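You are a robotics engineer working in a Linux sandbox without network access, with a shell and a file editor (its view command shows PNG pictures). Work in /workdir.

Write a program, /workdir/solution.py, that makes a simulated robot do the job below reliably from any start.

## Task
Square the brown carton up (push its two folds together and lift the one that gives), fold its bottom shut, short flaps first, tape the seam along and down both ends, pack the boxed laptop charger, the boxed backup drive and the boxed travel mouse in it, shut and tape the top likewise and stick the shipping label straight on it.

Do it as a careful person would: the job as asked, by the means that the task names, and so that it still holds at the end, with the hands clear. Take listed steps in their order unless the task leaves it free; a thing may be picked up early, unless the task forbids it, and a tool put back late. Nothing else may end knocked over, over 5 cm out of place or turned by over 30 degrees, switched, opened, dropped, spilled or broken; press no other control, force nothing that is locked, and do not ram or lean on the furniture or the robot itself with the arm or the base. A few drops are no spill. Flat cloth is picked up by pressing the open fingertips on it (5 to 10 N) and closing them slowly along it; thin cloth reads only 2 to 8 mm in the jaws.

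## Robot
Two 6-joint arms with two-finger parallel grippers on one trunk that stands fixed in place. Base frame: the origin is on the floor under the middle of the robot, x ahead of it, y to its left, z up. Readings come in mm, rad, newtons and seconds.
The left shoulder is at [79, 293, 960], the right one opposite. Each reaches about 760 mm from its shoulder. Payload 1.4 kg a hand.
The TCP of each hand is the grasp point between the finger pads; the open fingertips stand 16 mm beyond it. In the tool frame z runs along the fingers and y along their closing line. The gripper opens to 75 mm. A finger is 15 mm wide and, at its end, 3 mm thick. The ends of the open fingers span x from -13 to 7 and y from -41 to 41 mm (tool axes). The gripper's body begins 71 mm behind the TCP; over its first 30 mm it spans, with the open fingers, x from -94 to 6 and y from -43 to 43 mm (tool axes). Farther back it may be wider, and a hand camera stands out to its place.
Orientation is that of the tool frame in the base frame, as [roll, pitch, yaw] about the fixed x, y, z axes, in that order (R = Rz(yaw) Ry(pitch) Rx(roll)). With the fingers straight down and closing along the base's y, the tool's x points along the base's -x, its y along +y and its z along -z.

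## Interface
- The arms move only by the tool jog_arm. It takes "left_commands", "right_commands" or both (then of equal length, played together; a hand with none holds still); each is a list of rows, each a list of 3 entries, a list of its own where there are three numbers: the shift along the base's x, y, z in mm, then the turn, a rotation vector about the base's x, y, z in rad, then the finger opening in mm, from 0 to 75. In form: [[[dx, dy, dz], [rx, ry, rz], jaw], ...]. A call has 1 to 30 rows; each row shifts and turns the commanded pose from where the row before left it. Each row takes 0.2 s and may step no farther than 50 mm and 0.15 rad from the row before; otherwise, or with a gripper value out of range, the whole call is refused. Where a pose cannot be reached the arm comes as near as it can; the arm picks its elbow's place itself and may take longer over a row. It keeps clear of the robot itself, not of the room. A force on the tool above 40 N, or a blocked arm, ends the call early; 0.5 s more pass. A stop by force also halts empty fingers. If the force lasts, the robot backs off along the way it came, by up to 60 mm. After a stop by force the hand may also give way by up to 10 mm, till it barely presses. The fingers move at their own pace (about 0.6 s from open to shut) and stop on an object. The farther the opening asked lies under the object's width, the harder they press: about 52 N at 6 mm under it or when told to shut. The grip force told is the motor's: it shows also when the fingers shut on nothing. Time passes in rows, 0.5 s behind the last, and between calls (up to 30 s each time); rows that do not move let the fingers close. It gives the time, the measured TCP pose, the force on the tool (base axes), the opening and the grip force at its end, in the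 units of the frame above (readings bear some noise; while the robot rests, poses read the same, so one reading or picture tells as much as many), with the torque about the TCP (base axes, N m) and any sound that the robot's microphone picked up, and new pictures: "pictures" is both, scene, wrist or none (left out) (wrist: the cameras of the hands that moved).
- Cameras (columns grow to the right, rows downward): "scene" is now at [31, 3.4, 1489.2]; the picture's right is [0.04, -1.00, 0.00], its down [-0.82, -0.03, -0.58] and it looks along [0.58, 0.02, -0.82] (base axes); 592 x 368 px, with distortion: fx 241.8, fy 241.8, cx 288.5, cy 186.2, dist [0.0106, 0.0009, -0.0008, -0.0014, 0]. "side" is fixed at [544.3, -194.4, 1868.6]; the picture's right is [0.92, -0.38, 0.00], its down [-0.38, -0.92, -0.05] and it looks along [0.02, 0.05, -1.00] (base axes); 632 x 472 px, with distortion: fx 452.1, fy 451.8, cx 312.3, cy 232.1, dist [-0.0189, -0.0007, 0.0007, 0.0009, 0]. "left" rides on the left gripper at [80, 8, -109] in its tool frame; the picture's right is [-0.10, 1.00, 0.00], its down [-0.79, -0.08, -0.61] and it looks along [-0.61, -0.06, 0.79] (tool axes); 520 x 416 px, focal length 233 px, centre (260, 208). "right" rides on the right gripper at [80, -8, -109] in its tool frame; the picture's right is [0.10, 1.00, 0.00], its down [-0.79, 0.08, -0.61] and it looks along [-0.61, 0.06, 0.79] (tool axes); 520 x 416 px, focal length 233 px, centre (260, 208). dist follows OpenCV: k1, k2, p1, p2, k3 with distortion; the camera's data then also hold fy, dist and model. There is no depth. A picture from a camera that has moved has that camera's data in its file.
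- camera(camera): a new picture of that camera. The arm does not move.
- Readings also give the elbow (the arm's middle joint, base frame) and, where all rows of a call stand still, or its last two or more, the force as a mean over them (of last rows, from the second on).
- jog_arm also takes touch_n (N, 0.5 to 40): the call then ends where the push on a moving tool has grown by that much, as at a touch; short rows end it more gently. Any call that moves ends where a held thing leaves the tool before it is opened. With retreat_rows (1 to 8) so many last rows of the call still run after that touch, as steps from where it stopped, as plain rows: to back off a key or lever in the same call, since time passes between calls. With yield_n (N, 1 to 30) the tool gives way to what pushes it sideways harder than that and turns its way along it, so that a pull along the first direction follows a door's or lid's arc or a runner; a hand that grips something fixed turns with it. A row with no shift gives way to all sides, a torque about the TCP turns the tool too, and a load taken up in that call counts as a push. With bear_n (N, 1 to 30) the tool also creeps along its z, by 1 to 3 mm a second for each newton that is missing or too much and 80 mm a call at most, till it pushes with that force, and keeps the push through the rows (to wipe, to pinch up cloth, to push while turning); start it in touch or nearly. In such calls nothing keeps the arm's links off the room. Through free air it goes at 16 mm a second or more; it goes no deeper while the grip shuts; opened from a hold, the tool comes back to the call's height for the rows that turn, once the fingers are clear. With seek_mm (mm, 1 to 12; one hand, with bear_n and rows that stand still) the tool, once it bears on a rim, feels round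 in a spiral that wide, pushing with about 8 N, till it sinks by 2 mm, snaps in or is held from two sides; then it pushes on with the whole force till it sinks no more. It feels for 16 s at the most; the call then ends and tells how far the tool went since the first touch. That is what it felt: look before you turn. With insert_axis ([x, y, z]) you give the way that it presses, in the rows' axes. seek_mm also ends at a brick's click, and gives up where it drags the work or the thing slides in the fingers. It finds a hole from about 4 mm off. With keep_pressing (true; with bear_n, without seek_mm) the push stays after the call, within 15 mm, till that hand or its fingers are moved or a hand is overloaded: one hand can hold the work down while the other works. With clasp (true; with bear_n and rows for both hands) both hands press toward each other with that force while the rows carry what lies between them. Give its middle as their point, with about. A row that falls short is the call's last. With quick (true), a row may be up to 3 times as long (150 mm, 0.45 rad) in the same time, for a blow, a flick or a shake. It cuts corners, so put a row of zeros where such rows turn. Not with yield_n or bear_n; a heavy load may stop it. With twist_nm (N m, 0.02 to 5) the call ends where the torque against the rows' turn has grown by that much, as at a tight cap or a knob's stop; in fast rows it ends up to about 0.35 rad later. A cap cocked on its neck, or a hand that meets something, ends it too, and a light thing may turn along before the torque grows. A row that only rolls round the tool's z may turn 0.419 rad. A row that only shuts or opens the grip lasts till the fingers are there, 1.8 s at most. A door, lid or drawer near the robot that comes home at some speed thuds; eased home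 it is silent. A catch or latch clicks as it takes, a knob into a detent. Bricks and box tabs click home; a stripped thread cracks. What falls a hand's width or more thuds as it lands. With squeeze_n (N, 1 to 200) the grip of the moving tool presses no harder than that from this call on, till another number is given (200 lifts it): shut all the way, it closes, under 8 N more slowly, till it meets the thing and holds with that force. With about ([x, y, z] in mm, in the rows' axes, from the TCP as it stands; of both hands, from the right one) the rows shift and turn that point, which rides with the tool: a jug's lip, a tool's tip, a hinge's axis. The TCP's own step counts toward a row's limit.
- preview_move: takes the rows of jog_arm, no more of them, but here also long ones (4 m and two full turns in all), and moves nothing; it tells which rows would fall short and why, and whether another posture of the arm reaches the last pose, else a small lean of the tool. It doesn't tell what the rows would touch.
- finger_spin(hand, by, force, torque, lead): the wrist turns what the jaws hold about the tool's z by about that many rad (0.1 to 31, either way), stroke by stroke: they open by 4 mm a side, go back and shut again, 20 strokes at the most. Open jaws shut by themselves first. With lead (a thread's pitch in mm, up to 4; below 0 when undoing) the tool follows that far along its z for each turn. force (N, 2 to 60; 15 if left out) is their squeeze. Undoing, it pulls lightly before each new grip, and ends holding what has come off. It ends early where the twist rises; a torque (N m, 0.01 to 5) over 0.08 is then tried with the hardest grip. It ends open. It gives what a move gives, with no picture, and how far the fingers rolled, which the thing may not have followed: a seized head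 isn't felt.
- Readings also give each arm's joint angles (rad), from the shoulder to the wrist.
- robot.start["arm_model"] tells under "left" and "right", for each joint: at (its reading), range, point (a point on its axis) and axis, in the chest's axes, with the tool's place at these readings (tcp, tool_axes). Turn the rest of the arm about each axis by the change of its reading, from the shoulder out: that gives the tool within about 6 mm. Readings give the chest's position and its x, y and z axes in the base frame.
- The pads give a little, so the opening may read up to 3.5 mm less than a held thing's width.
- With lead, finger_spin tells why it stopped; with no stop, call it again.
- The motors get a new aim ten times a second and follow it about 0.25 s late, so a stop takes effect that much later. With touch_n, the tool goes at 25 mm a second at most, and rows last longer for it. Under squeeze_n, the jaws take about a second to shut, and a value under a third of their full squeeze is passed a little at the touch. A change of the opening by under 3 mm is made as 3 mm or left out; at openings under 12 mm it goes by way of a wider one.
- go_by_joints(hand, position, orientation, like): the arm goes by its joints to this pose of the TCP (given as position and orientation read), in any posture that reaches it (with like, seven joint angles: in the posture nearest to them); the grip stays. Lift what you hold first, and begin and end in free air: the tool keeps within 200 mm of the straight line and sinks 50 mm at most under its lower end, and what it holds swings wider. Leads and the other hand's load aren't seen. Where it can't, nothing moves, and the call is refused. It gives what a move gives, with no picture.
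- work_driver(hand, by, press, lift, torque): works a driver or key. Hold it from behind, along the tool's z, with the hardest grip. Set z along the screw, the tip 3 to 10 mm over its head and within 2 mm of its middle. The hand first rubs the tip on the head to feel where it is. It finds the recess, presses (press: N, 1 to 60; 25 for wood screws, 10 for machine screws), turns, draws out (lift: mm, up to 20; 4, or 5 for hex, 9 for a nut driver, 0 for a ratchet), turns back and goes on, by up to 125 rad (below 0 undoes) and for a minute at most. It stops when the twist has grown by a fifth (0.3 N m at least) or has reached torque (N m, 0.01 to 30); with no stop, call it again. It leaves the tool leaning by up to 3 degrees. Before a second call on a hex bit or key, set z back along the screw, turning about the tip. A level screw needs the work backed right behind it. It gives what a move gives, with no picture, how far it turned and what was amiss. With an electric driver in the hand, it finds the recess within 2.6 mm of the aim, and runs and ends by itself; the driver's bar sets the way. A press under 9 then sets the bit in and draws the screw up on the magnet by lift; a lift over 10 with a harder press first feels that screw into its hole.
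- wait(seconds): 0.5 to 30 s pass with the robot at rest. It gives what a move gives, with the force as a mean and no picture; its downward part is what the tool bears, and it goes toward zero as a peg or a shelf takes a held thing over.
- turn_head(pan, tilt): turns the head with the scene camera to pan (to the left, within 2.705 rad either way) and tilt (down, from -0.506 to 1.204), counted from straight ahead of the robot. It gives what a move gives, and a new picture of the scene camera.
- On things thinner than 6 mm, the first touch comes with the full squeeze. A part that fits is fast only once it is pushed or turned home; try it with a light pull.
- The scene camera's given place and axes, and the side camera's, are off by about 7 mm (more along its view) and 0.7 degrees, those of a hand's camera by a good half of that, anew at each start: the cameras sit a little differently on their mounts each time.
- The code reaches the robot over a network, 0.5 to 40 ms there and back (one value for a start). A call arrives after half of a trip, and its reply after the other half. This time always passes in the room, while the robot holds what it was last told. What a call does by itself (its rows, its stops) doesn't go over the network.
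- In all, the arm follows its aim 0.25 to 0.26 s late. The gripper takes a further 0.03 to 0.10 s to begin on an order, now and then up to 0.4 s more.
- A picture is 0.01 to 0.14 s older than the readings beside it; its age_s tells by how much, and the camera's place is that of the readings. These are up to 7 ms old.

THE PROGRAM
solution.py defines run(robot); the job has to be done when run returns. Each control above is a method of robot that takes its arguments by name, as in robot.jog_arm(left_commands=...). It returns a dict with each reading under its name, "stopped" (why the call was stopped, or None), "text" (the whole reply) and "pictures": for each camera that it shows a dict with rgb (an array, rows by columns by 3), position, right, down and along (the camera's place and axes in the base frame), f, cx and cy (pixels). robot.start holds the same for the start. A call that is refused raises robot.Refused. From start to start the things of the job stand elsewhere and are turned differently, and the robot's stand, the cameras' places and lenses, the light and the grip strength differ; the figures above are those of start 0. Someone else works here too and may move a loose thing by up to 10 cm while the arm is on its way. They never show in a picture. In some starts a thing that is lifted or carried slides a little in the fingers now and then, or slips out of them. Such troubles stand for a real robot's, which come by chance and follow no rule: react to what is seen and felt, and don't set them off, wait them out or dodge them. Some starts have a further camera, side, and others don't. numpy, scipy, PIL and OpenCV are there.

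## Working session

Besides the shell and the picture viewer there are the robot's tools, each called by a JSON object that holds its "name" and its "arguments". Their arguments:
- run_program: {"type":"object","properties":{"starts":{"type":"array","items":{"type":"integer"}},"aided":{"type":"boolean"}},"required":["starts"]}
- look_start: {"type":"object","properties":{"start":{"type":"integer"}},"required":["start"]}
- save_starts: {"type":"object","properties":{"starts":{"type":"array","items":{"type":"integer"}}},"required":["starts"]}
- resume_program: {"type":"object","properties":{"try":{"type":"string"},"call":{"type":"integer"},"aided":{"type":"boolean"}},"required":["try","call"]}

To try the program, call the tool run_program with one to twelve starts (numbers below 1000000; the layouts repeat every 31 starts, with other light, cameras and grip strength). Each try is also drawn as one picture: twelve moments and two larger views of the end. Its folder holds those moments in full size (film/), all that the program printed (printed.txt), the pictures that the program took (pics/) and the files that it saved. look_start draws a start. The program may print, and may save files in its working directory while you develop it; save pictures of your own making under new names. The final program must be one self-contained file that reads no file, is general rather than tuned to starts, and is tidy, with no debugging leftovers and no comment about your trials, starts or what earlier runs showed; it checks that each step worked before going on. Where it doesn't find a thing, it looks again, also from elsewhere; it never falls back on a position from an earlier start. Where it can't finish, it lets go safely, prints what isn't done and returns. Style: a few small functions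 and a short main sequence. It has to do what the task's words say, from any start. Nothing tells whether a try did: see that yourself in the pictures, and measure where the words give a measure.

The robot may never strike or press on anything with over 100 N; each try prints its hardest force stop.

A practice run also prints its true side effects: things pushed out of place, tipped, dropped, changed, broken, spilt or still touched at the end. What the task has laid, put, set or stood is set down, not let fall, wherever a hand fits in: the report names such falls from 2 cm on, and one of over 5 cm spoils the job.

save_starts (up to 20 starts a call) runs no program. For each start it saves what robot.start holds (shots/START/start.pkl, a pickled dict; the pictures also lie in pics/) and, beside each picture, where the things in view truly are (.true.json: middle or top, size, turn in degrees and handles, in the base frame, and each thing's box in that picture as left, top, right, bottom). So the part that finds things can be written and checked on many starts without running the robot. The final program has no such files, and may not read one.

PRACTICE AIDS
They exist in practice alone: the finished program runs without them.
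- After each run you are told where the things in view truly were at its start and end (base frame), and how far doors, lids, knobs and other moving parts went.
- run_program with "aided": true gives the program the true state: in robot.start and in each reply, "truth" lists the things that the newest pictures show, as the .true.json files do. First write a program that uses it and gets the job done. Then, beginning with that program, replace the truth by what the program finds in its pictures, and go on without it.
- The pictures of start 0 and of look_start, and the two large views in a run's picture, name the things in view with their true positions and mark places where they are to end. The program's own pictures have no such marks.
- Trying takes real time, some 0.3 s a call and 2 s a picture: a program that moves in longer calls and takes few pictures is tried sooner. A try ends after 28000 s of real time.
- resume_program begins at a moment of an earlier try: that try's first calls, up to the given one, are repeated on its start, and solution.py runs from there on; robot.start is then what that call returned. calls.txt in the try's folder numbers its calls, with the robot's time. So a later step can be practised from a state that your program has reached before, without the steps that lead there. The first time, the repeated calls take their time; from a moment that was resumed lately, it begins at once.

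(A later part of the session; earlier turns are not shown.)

{"name": "run_program", "arguments": {"starts": [0,2,4,9,13,25], "aided": true}}

```text
start 0: the program ran to its end; ended at 274 s after 141 calls; force stops 1, the hardest at 47 N; side effects: carton right is still touched; carton back is still touched; picture: runs/107_start0/film.png
truly, at the start (base frame, mm): brown carton middle [526.0, -158.0, 742.0], turned -86.0 degrees; boxed laptop charger middle [401.0, 106.0, 757.0], turned 69.0 degrees; brown carton inside top [486.0, -161.0, 818.0], turned -86.0 degrees; boxed backup drive middle [509.0, 51.0, 752.0], turned 73.0 degrees; boxed travel mouse middle [490.0, 237.0, 758.0], turned 179.0 degrees; shipping label middle [607.0, 66.0, 815.0], turned -94.0 degrees; brown carton left bottom flap middle [444.0, -134.0, 748.0], turned to 0.0 degrees (shut 90.0, open 0.0); brown carton front bottom flap middle [442.0, -165.0, 742.0], turned to 0.0 degrees (shut 90.0, open 0.0); brown carton back bottom flap middle [454.0, -314.0, 751.0], turned to 0.0 degrees (shut 90.0, open 0.0); brown carton left wall middle [523.0, -128.0, 748.0], turned to 2.0 degrees (shut 90.0, open 0.0); label feeder middle [633.0, 64.0, 777.0], turned -94.0 degrees; brown carton back wall middle [537.0, -308.0, 751.0], turned to 178.0 degrees (shut 90.0, open 0.0); brown carton left top flap middle [603.0, -122.0, 748.0], turned to 0.0 degrees (shut 90.0, open 0.0); brown carton front top flap middle [609.0, -152.0, 742.0], turned to 0.0 degrees (shut 90.0, open 0.0); brown carton back top flap middle [621.0, -301.0, 751.0], turned to 0.0 degrees (shut 90.0, open 0.0)
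truly, at the end (base frame, mm): brown carton middle [501.0, -171.0, 742.0], turned -84.0 degrees; boxed laptop charger middle [401.0, 106.0, 757.0], turned 69.0 degrees; brown carton inside top [462.0, -175.0, 818.0], turned -84.0 degrees; boxed backup drive middle [509.0, 51.0, 752.0], turned 73.0 degrees; boxed travel mouse middle [490.0, 237.0, 758.0], turned 179.0 degrees; shipping label middle [607.0, 66.0, 815.0], turned -94.0 degrees; brown carton right wall middle [507.0, -224.0, 798.0], turned to 135.0 degrees (shut 90.0, open 0.0); brown carton back wall middle [490.0, -65.0, 851.0], turned to 45.0 degrees (shut 90.0, open 0.0); brown carton right bottom flap middle [427.0, -232.0, 798.0], turned to 0.0 degrees (shut 90.0, open 0.0); brown carton right top flap middle [586.0, -216.0, 798.0], turned to 0.0 degrees (shut 90.0, open 0.0); brown carton back bottom flap middle [407.0, -74.0, 851.0], turned to 0.1 degrees (shut 90.0, open 0.0); brown carton back top flap middle [574.0, -57.0, 854.0], turned to -4.5 degrees (shut 90.0, open 0.0); brown carton front bottom flap middle [418.0, -180.0, 742.0], turned to 0.1 degrees (shut 90.0, open 0.0); brown carton front top flap middle [585.0, -162.0, 742.0], turned to 0.2 degrees (shut 90.0, open 0.0); brown carton left wall middle [485.0, -12.0, 795.0], turned to 135.0 degrees (shut 90.0, open 0.0); brown carton left top flap middle [564.0, -8.0, 799.0], turned to 8.4 degrees (shut 90.0, open 0.0)
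truly, parts that move: brown carton left bottom flap turns from 90 (shut) to 0 (open) degrees: 0 at the start, 0 to 0 on the way, 0 at the end; brown carton front bottom flap turns from 90 (shut) to 0 (open) degrees: 0 at the start, 0 to 0.1 on the way, 0.1 at the end; brown carton back bottom flap turns from 90 (shut) to 0 (open) degrees: 0 at the start, 0 to 0.1 on the way, 0.1 at the end; brown carton left wall turns from 90 (shut) to 0 (open) degrees: 2 at the start, 2 to 135 on the way, 135 at the end; brown carton back wall turns from 90 (shut) to 0 (open) degrees: 178 at the start, 45 to 178 on the way, 45 at the end; brown carton left top flap turns from 90 (shut) to 0 (open) degrees: 0 at the start, 0 to 8.4 on the way, 8.4 at the end; brown carton front top flap turns from 90 (shut) to 0 (open) degrees: 0 at the start, 0 to 0.2 on the way, 0.2 at the end; brown carton back top flap turns from 90 (shut) to 0 (open) degrees: 0 at the start, -4.5 to 0.5 on the way, -4.5 at the end

start 2: the program ran to its end; ended at 416 s after 229 calls; force stops 0; side effects: carton back bottom is still touched; carton front bottom is still touched; carton left bottom is still touched; picture: runs/107_start2/film.png
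truly, at the start (base frame, mm): brown carton middle [477.0, -145.0, 742.0], turned -115.0 degrees; boxed laptop charger middle [405.0, 26.0, 757.0], turned 12.0 degrees; brown carton inside top [441.0, -128.0, 818.0], turned -115.0 degrees; boxed backup drive middle [463.0, 131.0, 752.0], turned 98.0 degrees; boxed travel mouse middle [397.0, 286.0, 758.0], turned -178.0 degrees; shipping label middle [585.0, 103.0, 815.0], turned -60.0 degrees; brown carton front bottom flap middle [401.0, -109.0, 742.0], turned to 0.0 degrees (shut 90.0, open 0.0); brown carton left bottom flap middle [418.0, -84.0, 748.0], turned to 0.0 degrees (shut 90.0, open 0.0); brown carton back bottom flap middle [337.0, -244.0, 751.0], turned to 0.0 degrees (shut 90.0, open 0.0); brown carton left wall middle [490.0, -118.0, 748.0], turned to 2.0 degrees (shut 90.0, open 0.0); brown carton back wall middle [413.0, -280.0, 751.0], turned to 178.0 degrees (shut 90.0, open 0.0); label feeder middle [608.0, 116.0, 777.0], turned -60.0 degrees; brown carton left top flap middle [562.0, -152.0, 748.0], turned to 0.0 degrees (shut 90.0, open 0.0); brown carton front top flap middle [553.0, -181.0, 742.0], turned to 0.0 degrees (shut 90.0, open 0.0); brown carton back top flap middle [488.0, -316.0, 751.0], turned to 0.0 degrees (shut 90.0, open 0.0)
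truly, at the end (base frame, mm): brown carton middle [386.0, -262.0, 898.0], turned -26.0 degrees; boxed laptop charger middle [405.0, 31.0, 757.0], turned 8.0 degrees; brown carton inside top [440.0, -204.0, 932.0], turned -26.0 degrees; boxed backup drive middle [463.0, 131.0, 752.0], turned 98.0 degrees; boxed travel mouse middle [397.0, 286.0, 758.0], turned -178.0 degrees; shipping label middle [585.0, 103.0, 815.0], turned -60.0 degrees; brown carton right bottom flap middle [494.0, -229.0, 893.0], turned to 89.3 degrees (shut 90.0, open 0.0); brown carton left bottom flap middle [392.0, -182.0, 972.0], turned to 88.3 degrees (shut 90.0, open 0.0); brown carton left wall middle [343.0, -156.0, 958.0], turned to 88.0 degrees (shut 90.0, open 0.0); brown carton back bottom flap middle [469.0, -174.0, 942.0], turned to 76.0 degrees (shut 90.0, open 0.0); brown carton right wall middle [501.0, -232.0, 837.0], turned to 88.0 degrees (shut 90.0, open 0.0); brown carton back wall middle [458.0, -126.0, 898.0], turned to 92.0 degrees (shut 90.0, open 0.0); brown carton front bottom flap middle [427.0, -285.0, 967.0], turned to -2.2 degrees (shut 90.0, open 0.0); brown carton left top flap middle [302.0, -134.0, 893.0], turned to -0.1 degrees (shut 90.0, open 0.0); brown carton right top flap middle [460.0, -210.0, 772.0], turned to 1.4 degrees (shut 90.0, open 0.0); brown carton back top flap middle [416.0, -104.0, 829.0], turned to 0.1 degrees (shut 90.0, open 0.0)
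truly, parts that move: brown carton front bottom flap turns from 90 (shut) to 0 (open) degrees: 0 at the start, -7.1 to 0.2 on the way, -2.2 at the end; brown carton left bottom flap turns from 90 (shut) to 0 (open) degrees: 0 at the start, 0 to 99 on the way, 88.3 at the end; brown carton back bottom flap turns from 90 (shut) to 0 (open) degrees: 0 at the start, -23.8 to 84 on the way, 76 at the end; brown carton left wall turns from 90 (shut) to 0 (open) degrees: 2 at the start, 2 to 135 on the way, 88 at the end; brown carton back wall turns from 90 (shut) to 0 (open) degrees: 178 at the start, 45 to 178 on the way, 92 at the end; brown carton left top flap turns from 90 (shut) to 0 (open) degrees: 0 at the start, -0.1 to 5.9 on the way, -0.1 at the end; brown carton front top flap turns from 90 (shut) to 0 (open) degrees: 0 at the start, -2.8 to 7.6 on the way, 2.8 at the end; brown carton back top flap turns from 90 (shut) to 0 (open) degrees: 0 at the start, -0.9 to 0.7 on the way, 0.1 at the end

start 4: the program ran to its end; ended at 688 s after 384 calls; force stops 1, the hardest at 51 N; side effects: carton front bottom is still touched; picture: runs/107_start4/film.png
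truly, at the start (base frame, mm): brown carton middle [406.0, -187.0, 742.0], turned -10.0 degrees; boxed laptop charger middle [312.0, 122.0, 757.0], turned -100.0 degrees; brown carton inside top [398.0, -226.0, 818.0], turned -10.0 degrees; boxed backup drive middle [434.0, 49.0, 752.0], turned 159.0 degrees; boxed travel mouse middle [388.0, 264.0, 758.0], turned 126.0 degrees; shipping label middle [547.0, 96.0, 815.0], turned -97.0 degrees; brown carton left wall middle [376.0, -181.0, 748.0], turned to 2.0 degrees (shut 90.0, open 0.0); brown carton left bottom flap middle [361.0, -260.0, 748.0], turned to 0.0 degrees (shut 90.0, open 0.0); brown carton left top flap middle [390.0, -103.0, 748.0], turned to 0.0 degrees (shut 90.0, open 0.0); brown carton front bottom flap middle [390.0, -269.0, 742.0], turned to 0.0 degrees (shut 90.0, open 0.0); brown carton front top flap middle [421.0, -104.0, 742.0], turned to 0.0 degrees (shut 90.0, open 0.0); brown carton back wall middle [553.0, -214.0, 751.0], turned to 178.0 degrees (shut 90.0, open 0.0); brown carton back bottom flap middle [538.0, -297.0, 751.0], turned to 0.0 degrees (shut 90.0, open 0.0); brown carton back top flap middle [568.0, -132.0, 751.0], turned to 0.0 degrees (shut 90.0, open 0.0); label feeder middle [573.0, 93.0, 777.0], turned -97.0 degrees
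truly, at the end (base frame, mm): brown carton middle [395.0, -209.0, 861.0], turned -41.0 degrees; boxed laptop charger middle [312.0, 122.0, 757.0], turned -100.0 degrees; brown carton inside top [446.0, -151.0, 901.0], turned -41.0 degrees; boxed backup drive middle [435.0, 51.0, 752.0], turned 161.0 degrees; boxed travel mouse middle [388.0, 264.0, 758.0], turned 126.0 degrees; shipping label middle [547.0, 96.0, 815.0], turned -97.0 degrees; brown carton left bottom flap middle [396.0, -109.0, 903.0], turned to 89.9 degrees (shut 90.0, open 0.0); brown carton right wall middle [529.0, -224.0, 862.0], turned to 87.5 degrees (shut 90.0, open 0.0); brown carton left wall middle [368.0, -83.0, 861.0], turned to 87.5 degrees (shut 90.0, open 0.0); brown carton right top flap middle [529.0, -224.0, 782.0], turned to -0.1 degrees (shut 90.0, open 0.0); brown carton front bottom flap middle [421.0, -180.0, 907.0], turned to 90.2 degrees (shut 90.0, open 0.0); brown carton right bottom flap middle [501.0, -197.0, 903.0], turned to 89.9 degrees (shut 90.0, open 0.0); brown carton back bottom flap middle [476.0, -126.0, 907.0], turned to 90.0 degrees (shut 90.0, open 0.0); brown carton front top flap middle [396.0, -208.0, 778.0], turned to 1.7 degrees (shut 90.0, open 0.0); brown carton left top flap middle [369.0, -83.0, 782.0], turned to 0.3 degrees (shut 90.0, open 0.0); brown carton back wall middle [502.0, -98.0, 862.0], turned to 92.5 degrees (shut 90.0, open 0.0)
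truly, parts that move: brown carton left wall turns from 90 (shut) to 0 (open) degrees: 2 at the start, 2 to 135 on the way, 87.5 at the end; brown carton left bottom flap turns from 90 (shut) to 0 (open) degrees: 0 at the start, 0 to 95.8 on the way, 89.9 at the end; brown carton left top flap turns from 90 (shut) to 0 (open) degrees: 0 at the start, 0 to 1.2 on the way, 0.3 at the end; brown carton front bottom flap turns from 90 (shut) to 0 (open) degrees: 0 at the start, -7.1 to 90.3 on the way, 90.2 at the end; brown carton front top flap turns from 90 (shut) to 0 (open) degrees: 0 at the start, -2.8 to 3.5 on the way, 1.7 at the end; brown carton back wall turns from 90 (shut) to 0 (open) degrees: 178 at the start, 45 to 178 on the way, 92.5 at the end; brown carton back bottom flap turns from 90 (shut) to 0 (open) degrees: 0 at the start, -24.6 to 90.3 on the way, 90 at the end; brown carton back top flap turns from 90 (shut) to 0 (open) degrees: 0 at the start, -5.6 to 1.4 on the way, 1.4 at the end

start 9: the program ran to its end; ended at 459 s after 245 calls; force stops 1, the hardest at 41 N; side effects: carton left bottom is still touched; carton back bottom is still touched; picture: runs/107_start9/film.png
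truly, at the start (base frame, mm): brown carton middle [480.0, -138.0, 742.0], turned -53.0 degrees; boxed laptop charger middle [412.0, 84.0, 757.0], turned -99.0 degrees; brown carton inside top [448.0, -162.0, 818.0], turned -53.0 degrees; boxed backup drive middle [546.0, 54.0, 752.0], turned -34.0 degrees; boxed travel mouse middle [464.0, 217.0, 758.0], turned -104.0 degrees; shipping label middle [662.0, 112.0, 815.0], turned -94.0 degrees; brown carton left bottom flap middle [398.0, -163.0, 748.0], turned to 0.0 degrees (shut 90.0, open 0.0); brown carton front bottom flap middle [413.0, -189.0, 742.0], turned to 0.0 degrees (shut 90.0, open 0.0); brown carton left wall middle [462.0, -114.0, 748.0], turned to 2.0 degrees (shut 90.0, open 0.0); brown carton left top flap middle [525.0, -66.0, 748.0], turned to 0.0 degrees (shut 90.0, open 0.0); brown carton front top flap middle [547.0, -88.0, 742.0], turned to 0.0 degrees (shut 90.0, open 0.0); brown carton back bottom flap middle [504.0, -308.0, 751.0], turned to 0.0 degrees (shut 90.0, open 0.0); brown carton back wall middle [571.0, -258.0, 751.0], turned to 178.0 degrees (shut 90.0, open 0.0); brown carton back top flap middle [637.0, -207.0, 751.0], turned to 0.0 degrees (shut 90.0, open 0.0); label feeder middle [688.0, 110.0, 777.0], turned -94.0 degrees
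truly, at the end (base frame, mm): brown carton middle [375.0, -203.0, 867.0], turned -49.0 degrees; boxed laptop charger middle [414.0, 118.0, 757.0], turned -95.0 degrees; brown carton inside top [434.0, -154.0, 907.0], turned -49.0 degrees; boxed backup drive middle [546.0, 71.0, 752.0], turned -20.0 degrees; boxed travel mouse middle [464.0, 220.0, 758.0], turned -105.0 degrees; shipping label middle [662.0, 112.0, 815.0], turned -94.0 degrees; brown carton left bottom flap middle [389.0, -105.0, 906.0], turned to 100.0 degrees (shut 90.0, open 0.0); brown carton right bottom flap middle [483.0, -207.0, 905.0], turned to 89.5 degrees (shut 90.0, open 0.0); brown carton back bottom flap middle [468.0, -134.0, 917.0], turned to 83.9 degrees (shut 90.0, open 0.0); brown carton left wall middle [364.0, -74.0, 873.0], turned to 87.4 degrees (shut 90.0, open 0.0); brown carton right wall middle [505.0, -235.0, 861.0], turned to 87.4 degrees (shut 90.0, open 0.0); brown carton front bottom flap middle [377.0, -207.0, 951.0], turned to -1.5 degrees (shut 90.0, open 0.0); brown carton back wall middle [495.0, -106.0, 867.0], turned to 92.6 degrees (shut 90.0, open 0.0); brown carton left top flap middle [361.0, -71.0, 794.0], turned to -0.3 degrees (shut 90.0, open 0.0); brown carton right top flap middle [502.0, -231.0, 781.0], turned to 0.0 degrees (shut 90.0, open 0.0); brown carton back top flap middle [491.0, -103.0, 783.0], turned to 0.2 degrees (shut 90.0, open 0.0)
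truly, parts that move: brown carton left bottom flap turns from 90 (shut) to 0 (open) degrees: 0 at the start, 0 to 100 on the way, 100 at the end; brown carton front bottom flap turns from 90 (shut) to 0 (open) degrees: 0 at the start, -7 to 0.1 on the way, -1.5 at the end; brown carton left wall turns from 90 (shut) to 0 (open) degrees: 2 at the start, 2 to 135 on the way, 87.4 at the end; brown carton left top flap turns from 90 (shut) to 0 (open) degrees: 0 at the start, -0.3 to 1.3 on the way, -0.3 at the end; brown carton front top flap turns from 90 (shut) to 0 (open) degrees: 0 at the start, -2.8 to 1.3 on the way, -0.2 at the end; brown carton back bottom flap turns from 90 (shut) to 0 (open) degrees: 0 at the start, -24.1 to 83.9 on the way, 83.9 at the end; brown carton back wall turns from 90 (shut) to 0 (open) degrees: 178 at the start, 45 to 178 on the way, 92.6 at the end; brown carton back top flap turns from 90 (shut) to 0 (open) degrees: 0 at the start, 0 to 1.6 on the way, 0.2 at the end

start 13: the program ran to its end; ended at 517 s after 278 calls; force stops 1, the hardest at 44 N; side effects: none; picture: runs/107_start13/film.png
truly, at the start (base frame, mm): boxed laptop charger middle [324.0, 47.0, 757.0], turned -87.0 degrees; brown carton inside top [420.0, -121.0, 818.0], turned -131.0 degrees; boxed backup drive middle [408.0, 85.0, 752.0], turned -102.0 degrees; boxed travel mouse middle [334.0, 256.0, 758.0], turned -113.0 degrees; shipping label middle [535.0, 115.0, 815.0], turned -72.0 degrees; brown carton back bottom flap middle [288.0, -204.0, 751.0], turned to 0.0 degrees (shut 90.0, open 0.0); brown carton front bottom flap middle [387.0, -92.0, 742.0], turned to 0.0 degrees (shut 90.0, open 0.0); brown carton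 left bottom flap middle [410.0, -72.0, 748.0], turned to 0.0 degrees (shut 90.0, open 0.0); brown carton right bottom flap middle [271.0, -230.0, 744.0], turned to -0.0 degrees (shut 90.0, open 0.0); brown carton back wall middle [351.0, -260.0, 751.0], turned to 178.0 degrees (shut 90.0, open 0.0); brown carton left wall middle [470.0, -125.0, 748.0], turned to 2.0 degrees (shut 90.0, open 0.0); brown carton back top flap middle [414.0, -315.0, 751.0], turned to 0.0 degrees (shut 90.0, open 0.0); label feeder middle [560.0, 123.0, 777.0], turned -72.0 degrees; brown carton front top flap middle [513.0, -203.0, 742.0], turned to 0.0 degrees (shut 90.0, open 0.0); brown carton left top flap middle [530.0, -177.0, 748.0], turned to 0.0 degrees (shut 90.0, open 0.0)
truly, at the end (base frame, mm): brown carton middle [414.0, -237.0, 861.0], turned -40.0 degrees; boxed laptop charger middle [324.0, 47.0, 757.0], turned -87.0 degrees; brown carton inside top [464.0, -178.0, 901.0], turned -40.0 degrees; boxed backup drive middle [408.0, 85.0, 752.0], turned -102.0 degrees; boxed travel mouse middle [334.0, 256.0, 758.0], turned -113.0 degrees; shipping label middle [535.0, 115.0, 815.0], turned -72.0 degrees; brown carton left bottom flap middle [397.0, -126.0, 941.0], turned to 0.1 degrees (shut 90.0, open 0.0); brown carton left wall middle [397.0, -126.0, 861.0], turned to 72.5 degrees (shut 90.0, open 0.0); brown carton front bottom flap middle [414.0, -238.0, 945.0], turned to -1.4 degrees (shut 90.0, open 0.0); brown carton left top flap middle [397.0, -126.0, 782.0], turned to -0.0 degrees (shut 90.0, open 0.0); brown carton back bottom flap middle [545.0, -151.0, 945.0], turned to -4.2 degrees (shut 90.0, open 0.0); brown carton front top flap middle [415.0, -237.0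, 778.0], turned to 0.7 degrees (shut 90.0, open 0.0); brown carton back wall middle [543.0, -154.0, 861.0], turned to 107.5 degrees (shut 90.0, open 0.0); brown carton right bottom flap middle [560.0, -264.0, 941.0], turned to 0.0 degrees (shut 90.0, open 0.0); brown carton right wall middle [560.0, -264.0, 861.0], turned to 72.5 degrees (shut 90.0, open 0.0); brown carton right top flap middle [560.0, -264.0, 782.0], turned to 0.1 degrees (shut 90.0, open 0.0)
truly, parts that move: brown carton back bottom flap turns from 90 (shut) to 0 (open) degrees: 0 at the start, -23.9 to 2.5 on the way, -4.2 at the end; brown carton front bottom flap turns from 90 (shut) to 0 (open) degrees: 0 at the start, -1.4 to 0 on the way, -1.4 at the end; brown carton left bottom flap turns from 90 (shut) to 0 (open) degrees: 0 at the start, 0 to 0.4 on the way, 0.1 at the end; brown carton right bottom flap turns from 90 (shut) to 0 (open) degrees: -0 at the start, -0.1 to -0 on the way, 0 at the end; brown carton back wall turns from 90 (shut) to 0 (open) degrees: 178 at the start, 45 to 178 on the way, 107.5 at the end; brown carton left wall turns from 90 (shut) to 0 (open) degrees: 2 at the start, 2 to 135 on the way, 72.5 at the end; brown carton back top flap turns from 90 (shut) to 0 (open) degrees: 0 at the start, 0 to 0.5 on the way, 0.4 at the end; brown carton front top flap turns from 90 (shut) to 0 (open) degrees: 0 at the start, 0 to 3.7 on the way, 0.7 at the end

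start 25: the program ran to its end; ended at 426 s after 234 calls; force stops 1, the hardest at 43 N; side effects: carton left bottom is still touched; carton back bottom is still touched; picture: runs/107_start25/film.png
truly, at the start (base frame, mm): boxed laptop charger middle [453.0, 49.0, 757.0], turned -1.0 degrees; brown carton inside top [529.0, -184.0, 818.0], turned -115.0 degrees; boxed backup drive middle [630.0, 90.0, 752.0], turned -29.0 degrees; boxed travel mouse middle [487.0, 214.0, 758.0], turned -118.0 degrees; shipping label middle [753.0, 65.0, 815.0], turned -94.0 degrees; brown carton front bottom flap middle [489.0, -166.0, 742.0], turned to 0.0 degrees (shut 90.0, open 0.0); brown carton left bottom flap middle [505.0, -140.0, 748.0], turned to 0.0 degrees (shut 90.0, open 0.0); brown carton back bottom flap middle [426.0, -302.0, 751.0], turned to 0.0 degrees (shut 90.0, open 0.0); brown carton right bottom flap middle [417.0, -331.0, 744.0], turned to -0.0 degrees (shut 90.0, open 0.0); brown carton left wall middle [578.0, -174.0, 748.0], turned to 2.0 degrees (shut 90.0, open 0.0); brown carton back wall middle [502.0, -337.0, 751.0], turned to 178.0 degrees (shut 90.0, open 0.0); brown carton left top flap middle [650.0, -207.0, 748.0], turned to 0.0 degrees (shut 90.0, open 0.0); brown carton front top flap middle [641.0, -236.0, 742.0], turned to 0.0 degrees (shut 90.0, open 0.0); brown carton back top flap middle [578.0, -372.0, 751.0], turned to 0.0 degrees (shut 90.0, open 0.0)
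truly, at the end (base frame, mm): brown carton middle [340.0, -224.0, 870.0], turned -48.0 degrees; boxed laptop charger middle [453.0, 49.0, 757.0], turned -1.0 degrees; brown carton inside top [400.0, -176.0, 910.0], turned -48.0 degrees; boxed backup drive middle [630.0, 90.0, 752.0], turned -29.0 degrees; boxed travel mouse middle [487.0, 214.0, 758.0], turned -118.0 degrees; shipping label middle [753.0, 65.0, 815.0], turned -94.0 degrees; brown carton right bottom flap middle [449.0, -229.0, 906.0], turned to 89.5 degrees (shut 90.0, open 0.0); brown carton left bottom flap middle [354.0, -128.0, 911.0], turned to 99.8 degrees (shut 90.0, open 0.0); brown carton back bottom flap middle [434.0, -156.0, 921.0], turned to 81.5 degrees (shut 90.0, open 0.0); brown carton left wall middle [329.0, -96.0, 880.0], turned to 87.4 degrees (shut 90.0, open 0.0); brown carton right wall middle [471.0, -255.0, 860.0], turned to 87.4 degrees (shut 90.0, open 0.0); brown carton back wall middle [459.0, -127.0, 870.0], turned to 92.6 degrees (shut 90.0, open 0.0); brown carton front bottom flap middle [344.0, -231.0, 953.0], turned to -1.4 degrees (shut 90.0, open 0.0); brown carton left top flap middle [324.0, -90.0, 800.0], turned to -0.3 degrees (shut 90.0, open 0.0); brown carton right top flap middle [466.0, -249.0, 781.0], turned to 0.1 degrees (shut 90.0, open 0.0); brown carton back top flap middle [456.0, -119.0, 787.0], turned to -4.2 degrees (shut 90.0, open 0.0)
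truly, parts that move: brown carton front bottom flap turns from 90 (shut) to 0 (open) degrees: 0 at the start, -6.5 to 0 on the way, -1.4 at the end; brown carton left bottom flap turns from 90 (shut) to 0 (open) degrees: 0 at the start, -0.1 to 99.8 on the way, 99.8 at the end; brown carton back bottom flap turns from 90 (shut) to 0 (open) degrees: 0 at the start, -25.3 to 82.6 on the way, 81.5 at the end; brown carton right bottom flap turns from 90 (shut) to 0 (open) degrees: -0 at the start, -0.2 to 95.4 on the way, 89.5 at the end; brown carton left wall turns from 90 (shut) to 0 (open) degrees: 2 at the start, 2 to 135 on the way, 87.4 at the end; brown carton back wall turns from 90 (shut) to 0 (open) degrees: 178 at the start, 45 to 178 on the way, 92.6 at the end; brown carton left top flap turns from 90 (shut) to 0 (open) degrees: 0 at the start, -0.3 to 0.4 on the way, -0.3 at the end; brown carton front top flap turns from 90 (shut) to 0 (open) degrees: 0 at the start, -2.6 to 3.1 on the way, 1.4 at the end
```

```bash
cd /workdir; tools/sm 107 "FAILED|RETRY|TROUBLE|edge|push|slid|cracked|watch|confirm" 170
```

```text
== 107_start0 0 find the things call 42 t 109.4
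 # edge 0 324 errs ch [-2.5 5.8 0.6] dr [-2.6 6. 0.1] mo [14.1 -13. 86.2] fe [-3.3 6.8 0.3] ca [-1.6 6. 0.5] gu [-2.9 7.1 -145.6]
 # RETRY gun the right hand finds no room
 # confirm gun 0.29 [558.9 -530.3 -3. ] [560. -530. -6.]
 # push [3. 34. 70.] right 75 (5, 50, 0) 9 [462. -152.3 -93.4]
 # confirm carton 0.68 [521.5 -151.7 -85.4] [520. -155. -84.]
slide_fla:1150 151 r [675 -246 737] e [2 3 -7] [1 1 0] F [3 0 0] g75 
slide_fla:1151 155 r [586 -262 742] e [9 6 -2] [1 -1 1] F [4 0 1] g75 
slide_fla:1152 157 r [614 -267 786] e [1 3 -7] [1 0 0] F [0 0 -1] g75 
 # slid 0.865909090909091 [463.8 -150.8 -93.4] ch [-7.5 5.9 0.4] dr [-7.7 5.8 -0.1] mo [9.4 -13. 86. ] fe [-8.2 6.3 0.1] ca [-8.2 5.2 0.6] gu [-8.9 5.6 0.5]
 # confirm carton 0.78 [463.8 -150.8 -93.4] [460. -150. -90.]
 # cracked False [468.6 -136.1 -92.8 1.1]
 # cracked False [484.7 -129.8 -87.5 -1.8]
 # cracked True [493.9 -127.9 -83.4 9.9]
 TROUBLE stopped in row 14 (right hand): the force on the tool passed its limit at 47 N (the readings are fro [] [array([491, -153, 854])]
FAILED Trouble('stopped in row 14 (right hand): the force on the tool passed its limit at 47 N (the readings are from after the stop); the commanded pose is [('steps', 12
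== 107_start13 2 stand it bottom up call 270 t 507.1
 # edge 0 244 errs ch [6.5 0.5 0.4] dr [7.5 0.6 0.1] mo [6.3 1.5 0.5] fe [6.4 1.6 0.9] ca [8.1 0.4 -0.1]
 # confirm gun 0.23 [528.1 -581.3 -11.9] [530. -585. -144.]
 # RETRY gun the gun has been moved
 # confirm gun 0.24 [529.7 -583.8 -11.4] [530. -585. -12.]
 # push [1. -67. 70.] right 0 (66, 85, 0) 4 [491.9 -174.7 -115.2]
 # confirm carton 0.41 [450.9 -147.9 -131.1] [445. -145. -132.]
slide_fla:1150 168 r [246 -156 742] e [-4 5 -1] [0 1 0] F [0 0 1] g0 
slide_fla:1151 172 r [320 -247 741] e [-1 4 -2] [-1 1 0] F [1 1 0] g0 
slide_fla:1152 174 r [290 -234 789] e [1 3 -5] [-1 1 1] F [2 1 -1] g0 
 # slid 0.7905138339920948 [479.8 -149.9 -107.7] ch [-0.7 -1.5 0.3] dr [0.3 -1.6 0.1] mo [-0.4 -1.1 0.5] fe [-0.7 -0.8 0.7] ca [29.8 -2.9 23.3] gu [-0.4 -1.4 0.1]
 # push [0. -74. 48.] right 0 (36, 85, 90) 9 [454.7 -193.7 -95.8]
 # confirm carton 0.51 [479.8 -149.9 -107.7] [475. -145. -108.]
slide_fla:1150 188 r [443 -2 739] e [-6 3 -5] [1 1 0] F [1 2 1] g0 
slide_fla:1151 192 r [392 -74 741] e [0 6 -2] [2 0 0] F [1 2 2] g0 
slide_fla:1152 194 r [393 -42 787] e [-2 2 -7] [1 0 1] F [1 0 -1] g0 
 # slid 0.6620926243567753 [462.6 -182.2 -96. ] ch [-0.6 -1.4 0.4] dr [0.2 -1.4 0.1] mo [-0.4 -1. 0.6] fe [-0.6 -0.4 0.6] ca [0.6 -2.2 0. ] gu [-0.2 -1.4 0.1]
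 # push [3. -34. 20.] right 75 (-6, 60, 0) 9 [439.7 -180.2 -93.7]
 # confirm carton 0.7 [462.6 -182.2 -96. ] [465. -175. -96.]
slide_fla:1150 206 r [598 -236 736] e [-3 2 -7] [1 2 1] F [2 0 0] g75 
slide_fla:1151 208 r [563 -229 739] e [5 1 -5] [0 0 0] F [2 0 1] g75 
slide_fla:1152 210 r [596 -229 793] e [2 2 -1] [1 0 0] F [-2 1 0] g75 
 # slid 0.9101382488479263 [441.1 -178.2 -95.5] ch [-0.8 -1.3 0.4] dr [0. -1.3 0.1] mo [-0.6 -0.9 0.6] fe [-0.8 -0.3 0.6] ca [-20.9 1.8 0.5] gu [-0.3 -1.7 0.2]
 # confirm carton 0.78 [441.1 -178.2 -95.5] [440. -175. -96.]
 # cracked False [451.8 -160.9 -101.2 1. ]
 # cracked True [460.6 -163.2 -103.3 0.6]
 # cracked True [475.7 -153.1 -102.4 6.7]
 # RETRY carton the carton does not give
 # push [3. -134. 12.] right 75 (-10, 60, 0) 9 [441.1 -176.4 -94.1]
 # confirm carton 0.5 [460.1 -178.6 -99.6] [460. -170. -99.]
slide_fla:1150 345 r [609 -146 741] e [-2 -2 -2] [0 1 1] F [4 1 -2] g75 
slide_fla:1151 347 r [567 -129 741] e [1 -3 -2] [0 1 0] F [2 2 -2] g75 
slide_fla:1152 349 r [609 -128 798] e [6 1 4] [0 -1 0] F [-2 -1 1] g75 
 # slid 0.4470588235294118 [440.9 -183.4 -91.7] ch [-6. -4.1 0.4] dr [-5.2 -4.1 0.1] mo [-5.7 -3.8 0.6] fe [-6.1 -3.2 0.5] ca [1.9 -9.4 3.3] gu [-5.5 -5.2 0.2]
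 # confirm carton 0.77 [440.9 -183.4 -91.7] [440. -185. -93.]
 TROUBLE stopped in row 3 (left hand): the force on the tool passed its limit at 44 N (the readings are from [] [array([413, -66, 741])]
 # RETRY carton stopped in row 3 (left hand): the force on the tool passed its limit at 44 N (the readings are from after the stop); the commanded pose is now the measure
 # confirm carton 0.79 [440.4 -187.4 -93.3] [440. -190. -93.]
 # cracked True [445.4 -167.6 -98.1 12.7]
watch:971 460 l [371 -37 1039] e [-5 8 -10] [1 -1 1] F [-1 1 -1] g75 
watch:971 460 r [344 -268 1049] e [0 -3 1] [0 -1 -1] F [0 0 0] g75 
 # watch 0.74 [449.8 -184.1 -103.2 78. ] ERR along -9.7 across 4.5 yaw -0.3
watch:971 506 l [385 -44 1038] e [-5 5 -11] [1 -1 1] F [-1 1 -1] g75 
watch:971 506 r [360 -269 1051] e [1 -3 2] [-1 -1 -1] F [0 0 0] g75 
 # watch 0.62 [461.2 -172.7 131. -20.6 0. 0.1 0.8 -4.2] ERR along -0.5 across -8.1 yaw 0.1
FAILED Trouble('the flap is not in the fingers') [('steps', 127), ('shut_short_flaps', 1471), ('draw_to', 1459), ('pinch_flap', 1386)]
== 107_start2 3 fold the short bottom flaps call 203 t 377.8
 # edge 0 284 errs ch [0.1 -0.7 -0.3] dr [0.2 -0.5 -0.5] mo [0.7 0.6 -0.1] fe [0.2 -0.8 -0.1] ca [0.5 -0.7 -0.5] gu [-1. -0.8 0.1]
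 # confirm gun 0.27 [584.1 -538.1 0.1] [585. -540. -6.]
 # push [0. -55. 70.] right 0 (69, 45, 0) 9 [438.3 -206. -102.4]
 # confirm carton 0.57 [477.2 -145.6 -115.5] [475. -145. -117.]
slide_fla:1150 136 r [481 -7 743] e [-2 -1 0] [-1 1 -1] F [1 0 1] g0 
slide_fla:1151 140 r [412 -87 745] e [5 3 1] [0 -1 0] F [1 1 0] g0 
slide_fla:1152 142 r [416 -53 792] e [1 1 -2] [0 0 0] F [-1 0 -1] g0 
 # slid 0.8671328671328671 [447.1 -201.7 -101.6] ch [-2.3 -1.8 -0.6] dr [-1.9 -1.7 -0.7] mo [-0.8 -0.4 -0.3] fe [-1.9 -2.5 -0.3] ca [-3.9 -2.7 -0.6] gu [-6.8 -1.9 0.7]
 # push [2. -74. 32.] right 75 (78, 90, 0) 9 [441. -168.7 -93.6]
 # confirm carton 0.75 [447.1 -201.7 -101.6] [445. -205. -102.]
slide_fla:1150 156 r [461 -490 746] e [-2 0 3] [0 0 1] F [0 1 1] g75 
slide_fla:1151 159 r [500 -430 746] e [2 0 2] [0 0 0] F [1 0 -1] g75 
slide_fla:1152 161 r [494 -464 790] e [-2 2 -3] [0 0 0] F [0 0 -1] g75 
 # slid 0.5209742895805142 [429.2 -177.2 -92.4] ch [-2.9 -1.9 -0.6] dr [-2.4 -1.8 -0.7] mo [-1.3 -0.5 -0.4] fe [-2.5 -2.5 -0.3] ca [-4.8 -2.2 -0.4] gu [-6.8 -2. 0.7]
 # confirm carton 0.81 [429.2 -177.2 -92.4] [425. -175. -90.]
 # cracked False [433.1 -164.3 -93.7 3. ]
 # cracked True [441.1 -156.3 -93.5 11.7]
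watch:971 263 l [408 -21 1051] e [3 -1 2] [0 -1 1] F [0 0 0] g75 
watch:971 263 r [345 -257 1053] e [3 0 5] [0 0 -1] F [0 0 0] g75 
 # watch 0.75 [448.3 -162.6 -90.8 78.5] ERR along -10.4 across 5.3 yaw -0.5
watch:971 307 l [393 -48 1054] e [2 1 5] [0 -1 1] F [-1 1 0] g75 
watch:971 307 r [361 -266 1054] e [2 0 5] [0 -1 -1] F [0 0 1] g75 
 # watch 0.63 [462.3 -171.5 131.3 -18. 0.7 0.4 0.5 -4.6] ERR along -0.1 across -7.6 yaw -0.5
FAILED Trouble('the flap is not in the fingers') [('steps', 127), ('shut_long_flaps', 1518), ('pinch_flap', 1386)]
== 107_start25 3 fold the short bottom flaps call 212 t 392.3
 # edge -1 342 errs ch [-3.4 -3.8 -1.2] dr [-2.2 -5.2 -1.5] mo [5.3 -40.9 -50.8] fe [8.9 -7.8 0.1] ca [-5.7 -5.4 -0.8]
 # confirm gun 0.21 [598.5 -559.9 6.9] [600. -560. 6.]
 # push [3. -100. 70.] right 0 (7, 45, 0) 9 [462. -166.1 -91.8]
 # confirm carton 0.61 [559.6 -190. -115.7] [560. -195. -117.]
slide_fla:1150 146 r [693 -230 736] e [-7 0 -7] [0 1 0] F [3 0 0] g0 
slide_fla:1151 151 r [585 -146 742] e [1 -2 -1] [0 0 -1] F [2 1 0] g0 
slide_fla:1152 153 r [623 -145 797] e [3 0 3] [0 -1 -1] F [-1 0 0] g0 
 # slid 0.8449438202247191 [463.6 -176.1 -87. ] ch [-3.2 12.3 -1.1] dr [-2.2 11. -1.4] mo [5.5 -24.7 -50.6] fe [8.8 8.5 0.1] ca [-101.4 24.9 28. ] gu [-11. 11.6 0. ]
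 # push [3. 67. 32.] right 75 (3, 60, 0) 9 [441.2 -175.9 -94.2]
 # confirm carton 0.71 [463.6 -176.1 -87. ] [460. -175. -84.]
slide_fla:1150 165 r [611 -308 740] e [-4 2 -4] [1 1 0] F [2 -1 0] g75 
slide_fla:1151 168 r [552 -323 744] e [1 3 0] [0 0 1] F [2 0 0] g75 
slide_fla:1152 170 r [590 -328 794] e [2 1 1] [0 -1 1] F [-2 -1 0] g75 
 # slid 0.843400447427293 [437. -173.3 -94.6] ch [-3.4 12.2 -1.1] dr [-2.5 10.8 -1.4] mo [5.2 -24.7 -50.4] fe [8.3 8.5 0.1] ca [-128. 27.7 20.4] gu [-11.4 11.8 0. ]
 # confirm carton 0.8 [437. -173.3 -94.6] [430. -175. -93.]
 # cracked False [439.6 -160.3 -96.5 1.4]
 # cracked True [441.4 -156.4 -95.8 12.8]
watch:971 276 l [406 -17 1052] e [1 4 4] [0 -1 1] F [-1 1 0] g75 
watch:971 276 r [344 -259 1051] e [1 -2 3] [0 -1 -1] F [0 0 0] g75 
 # watch 0.7 [442.1 -171.4 -96.7 78.5] ERR along -24.3 across 7.8 yaw -0.9
watch:971 322 l [392 -46 1050] e [1 3 1] [0 0 1] F [-2 1 -1] g75 
watch:971 322 r [358 -266 1048] e [-1 0 -1] [0 -1 -1] F [1 0 0] g74 
 # watch 0.54 [460.8 -175. 132.1 -19.8 -0.9 0.4 0.5 -4. ] ERR along 11.2 across 1.8 yaw -0.4
 TROUBLE stopped in row 5 (right hand): the force on the tool passed its limit at 43 N (the readings are from [] [array([359, -102, 935])]
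FAILED Trouble('stopped in row 5 (right hand): the force on the tool passed its limit at 43 N (the readings are from after the stop); the commanded pose is n [('steps', 1
== 107_start4 5 tape the bottom call 378 t 670.5
 # edge 1 238 errs ch [-1. 7.5 0.5] dr [-0.9 8.9 0.6] mo [-2.6 8.7 0.8] fe [-1. 10.3 1. ] ca [1.1 8.2 0.1] gu [5.2 7.8 0.2]
 # confirm gun 0.3 [557.9 -581.2 -21.8] [560. -580. -24.]
 # push [3. 134. 70.] right 0 (19, 45, 0) 9 [396.4 -212.4 -41.7]
 # confirm carton 0.6 [408.6 -187.1 -9.9] [410. -180. -12.]
slide_fla:1150 137 r [636 -84 737] e [-3 -3 -7] [-1 1 -1] F [2 1 -1] g0 
slide_fla:1151 143 r [637 -254 742] e [3 6 -2] [0 0 1] F [2 1 0] g0 
slide_fla:1152 145 r [660 -232 790] e [3 1 -3] [0 0 1] F [-1 0 -2] g0 
 # slid 0.8313817330210773 [419.6 -138.7 -59.1] ch [-0.1 -0.3 0.5] dr [-0.9 -0.8 -1.4] mo [-1.7 0.9 0.9] fe [-0.1 2.5 1. ] ca [13.6 48.3 -49.1] gu [4. -0.9 1.1]
 # push [3. 134. 70.] right 75 (31, 50, 0) 9 [392.6 -146. -90.9]
 # confirm carton 0.73 [419.6 -138.7 -59.1] [415. -140. -57.]
slide_fla:1150 158 r [647 -243 736] e [-3 2 -7] [0 1 -1] F [3 0 0] g75 
slide_fla:1151 164 r [516 -353 743] e [5 4 0] [1 -1 1] F [2 0 1] g75 
slide_fla:1152 166 r [548 -357 790] e [1 1 -4] [0 0 0] F [0 1 0] g75 
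 # slid 0.8398169336384439 [434.6 -117.8 -103.7] ch [-0.4 -0.4 0.5] dr [-1.2 -0.9 -1.3] mo [-2. 0.8 1. ] fe [-0.4 2.4 1. ] ca [28.6 69.2 86.3] gu [3.8 -1. 1.1]
 # push [1. -100. 32.] right 0 (-24, 85, -90) 7 [452.1 -120.4 -92.8]
 # confirm carton 0.65 [434.6 -117.8 -103.7] [435. -115. -102.]
slide_fla:1150 180 r [251 -255 743] e [-3 0 -1] [0 0 -1] F [-1 -1 1] g0 
slide_fla:1151 184 r [323 -290 742] e [1 0 -1] [0 0 -1] F [-1 0 1] g0 
slide_fla:1152 186 r [289 -288 790] e [3 0 -4] [0 0 0] F [2 0 0] g0 
 # slid 0.6692789968652038 [426.3 -102.6 -84.1] ch [-0.3 -0.4 0.5] dr [-1.1 -0.9 -1.3] mo [-1.9 0.7 1. ] fe [-0.4 2.2 1. ] ca [20.3 84.4 -74.1] gu [3.7 -0.9 1.1]
 # push [0. -37. 48.] right 0 (78, 45, 90) 7 [426. -151.2 -78.1]
 # confirm carton 0.44 [426.3 -102.6 -84.1] [425. -95. -84.]
slide_fla:1150 201 r [376 24 743] e [0 2 0] [-1 0 -1] F [-1 0 1] g0 
slide_fla:1151 205 r [372 -48 744] e [4 6 0] [1 0 -1] F [1 2 1] g0 
slide_fla:1152 207 r [360 -17 792] e [0 2 -2] [0 0 1] F [1 0 -2] g0 
 # slid 0.7123552123552124 [427.8 -146.2 -77.7] ch [-0.2 -0.4 0.6] dr [-1. -0.9 -1.3] mo [-1.8 0.7 1.1] fe [-0.3 2.2 1. ] ca [2.8 0.8 0.3] gu [3.8 -0.9 1.1]
 # push [3. 134. 32.] right 75 (12, 60, 0) 9 [414.9 -147.3 -92.3]
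 # confirm carton 0.72 [427.8 -146.2 -77.7] [430. -145. -78.]
slide_fla:1150 220 r [609 -317 736] e [-3 3 -7] [0 1 -1] F [2 -1 -1] g75 
slide_fla:1151 224 r [531 -356 741] e [3 5 -2] [1 0 1] F [2 0 0] g75 
slide_fla:1152 226 r [568 -360 794] e [4 2 1] [0 -1 1] F [-2 0 0] g75 
 # slid 0.8225806451612904 [423.1 -138.6 -94.8] ch [-0.1 -0.5 0.5] dr [-0.9 -0.9 -1.3] mo [-1.7 0.6 1.1] fe [-0.2 2.1 1. ] ca [-1.9 8.4 -16.8] gu [3.8 -0.9 1.1]
 # push [0. -18. 32.] right 0 (72, 85, 90) 9 [418.4 -170.3 -92.8]
 # confirm carton 0.46 [423.1 -138.6 -94.8] [420. -125. -90.]
slide_fla:1150 238 r [414 -7 740] e [-2 1 -4] [-1 1 0] F [2 1 2] g0 
slide_fla:1151 240 r [404 -59 740] e [-1 4 -3] [0 1 -1] F [2 2 0] g0 
slide_fla:1152 242 r [409 -24 788] e [2 3 -6] [0 0 0] F [-1 -1 -1] g0 
 # slid 0.7593283582089553 [419. -166.2 -92.5] ch [-0.3 -0.4 0.6] dr [-1. -0.8 -1.1] mo [-1.9 0.6 1.1] fe [-0.4 2.1 1. ] ca [2. -0.2 0.5] gu [3.6 -0.8 1.1]
 # confirm carton 0.8 [419. -166.2 -92.5] [415. -165. -90.]
 # cracked False [422.4 -153.8 -91.7 1.4]
 # cracked True [428.1 -145.9 -89.2 12.7]
watch:971 347 l [394 -9 1052] e [1 1 3] [0 -1 1] F [-2 1 -1] g75 
watch:971 347 r [335 -251 1048] e [2 -1 -1] [0 0 -1] F [-1 1 0] g75 
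 # watch 0.67 [436.2 -164.7 -86.8 79.1] ERR along -11.7 across -1.4 yaw 0.3
watch:971 392 l [391 -48 1052] e [1 1 3] [0 -1 1] F [-2 1 -1] g75 
watch:971 392 r [364 -267 1049] e [5 -1 0] [0 0 -1] F [0 0 0] g75 
 # watch 0.49 [468.4 -171. 131.4 -18.4 0.1 -0.1 1.2 -5.6] ERR along -1.4 across -0.7 yaw 0.4
 # confirm gun 0.33 [422.8 -609.7 32.2] [425. -610. 24.]
watch:971 669 l [377 -49 1053] e [3 3 4] [0 -1 1] F [-1 1 0] g75 
watch:971 669 r [342 -271 1044] e [4 2 -5] [0 0 0] F [0 0 0] g75 
 # watch 0.61 [451.1 -153.1 138.8 -2.6 81.9 87.9 90. 90.3] ERR along -2.2 across -0.9 yaw 0.3
 TROUBLE stopped in row 10 (left hand): the force on the tool passed its limit at 51 N (the readings are from [] [array([351, -147, 916]), array([508, -272, 830])]
FAILED Trouble('stopped in row 10 (left hand): the force on the tool passed its limit at 51 N (the readings are from after the stop); the commanded pose is n [('steps', 1
== 107_start9 3 fold the short bottom flaps call 226 t 426.4
 # edge -1 316 errs ch [-6.3 0. 0.3] dr [-5.9 0.4 -0.3] mo [-6.6 -0.1 -0.5] fe [-6.7 0.4 0.8] ca [-5.4 -0.6 0.3] gu [-6.7 1.1 1.8]
 # confirm gun 0.22 [641.5 -546.5 4.8] [645. -550. 0.]
 # push [3. 134. 70.] right 0 (6, 45, -90) 9 [454.9 -149. -84.5]
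 # confirm carton 0.66 [480.9 -138.8 -52.7] [480. -140. -51.]
slide_fla:1150 138 r [717 -218 737] e [-4 0 -7] [0 1 0] F [3 1 -1] g0 
slide_fla:1151 145 r [601 -341 743] e [5 4 0] [0 -1 1] F [1 1 1] g0 
slide_fla:1152 147 r [632 -338 787] e [0 4 -7] [0 0 1] F [0 1 -1] g0 
 # slid 0.6856540084388185 [505. -120.8 -97.4] ch [-0.4 0.6 0.4] dr [-1. -0. -1.3] mo [-0.8 0.4 -0.5] fe [-0.8 0.9 0.8] ca [-0. 0.2 0.6] gu [0.2 -1.8 0.7]
 # push [3. -34. 48.] right 75 (-7, 50, 0) 9 [450.1 -116.3 -91.9]
 # confirm carton 0.68 [505. -120.8 -97.4] [505. -120. -96.]
slide_fla:1150 160 r [641 -181 737] e [-1 -1 -6] [0 1 0] F [2 0 0] g75 
slide_fla:1151 163 r [577 -166 745] e [7 -4 1] [0 -1 -1] F [2 -1 1] g75 
slide_fla:1152 165 r [608 -163 793] e [2 0 0] [0 -1 0] F [-2 0 0] g75 
 # slid 0.7964601769911505 [457.9 -113.7 -96.1] ch [-0.2 0.5 0.3] dr [-0.8 -0.2 -1.4] mo [-0.5 0.2 -0.5] fe [-0.6 0.7 0.8] ca [0.9 -0.7 -0.1] gu [0.3 -1.5 0.6]
 # push [0. -74. 20.] right 75 (84, 50, 0) 5 [450.1 -133.2 -91.1]
 # confirm carton 0.42 [457.9 -113.7 -96.1] [410. -100. -90.]
 # RETRY carton the carton has been moved
 # push [0. -18. 20.] right 0 (72, 85, 90) 8 [454.1 -133.2 -94.6]
 # confirm carton 0.42 [457.6 -113.4 -95.9] [455. -110. -96.]
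slide_fla:1150 206 r [446 16 741] e [-7 0 -2] [-1 0 0] F [2 2 0] g0 
slide_fla:1151 208 r [441 -23 740] e [-3 2 -4] [0 0 0] F [1 1 0] g0 
slide_fla:1152 210 r [446 13 795] e [-2 3 1] [1 -1 1] F [-3 -1 0] g0 
 # slid 0.7486238532110092 [456.1 -130.6 -94.9] ch [-0.1 0.2 0.3] dr [-0.6 -0.4 -1.4] mo [-0.3 -0.1 -0.5] fe [-0.5 0.3 0.8] ca [0.1 -0.6 0.1] gu [0.4 -1.1 0.6]
 # confirm carton 0.8 [456.1 -130.6 -94.9] [455. -130. -96.]
 # cracked False [457.4 -113.9 -97.8 1.4]
 # cracked True [463.2 -109.9 -99.1 13.1]
watch:971 308 l [416 27 1049] e [0 4 0] [0 -1 1] F [0 0 0] g75 
watch:971 308 r [372 -214 1046] e [-1 4 -3] [0 -1 0] F [0 0 1] g75 
 # watch 0.64 [461.9 -127. -96.3 80.1] ERR along -10.6 across -0.2 yaw -0.1
watch:971 353 l [388 -49 1056] e [-2 0 7] [-1 -1 0] F [-2 1 -1] g75 
watch:971 353 r [360 -262 1047] e [2 4 -2] [0 -1 0] F [0 0 0] g75 
 # watch 0.5 [467.8 -168.2 133.3 -18.8 0.5 0.4 0.4 -4.8] ERR along -1.8 across -1.3 yaw 0.4
 TROUBLE stopped in row 5 (right hand): the force on the tool passed its limit at 41 N (the readings are from [] [array([395, -97, 922]), array([483, -189, 916])]
FAILED Trouble('stopped in row 5 (right hand): the force on the tool passed its limit at 41 N (the readings are from after the stop); the commanded pose is n [('steps', 1
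```

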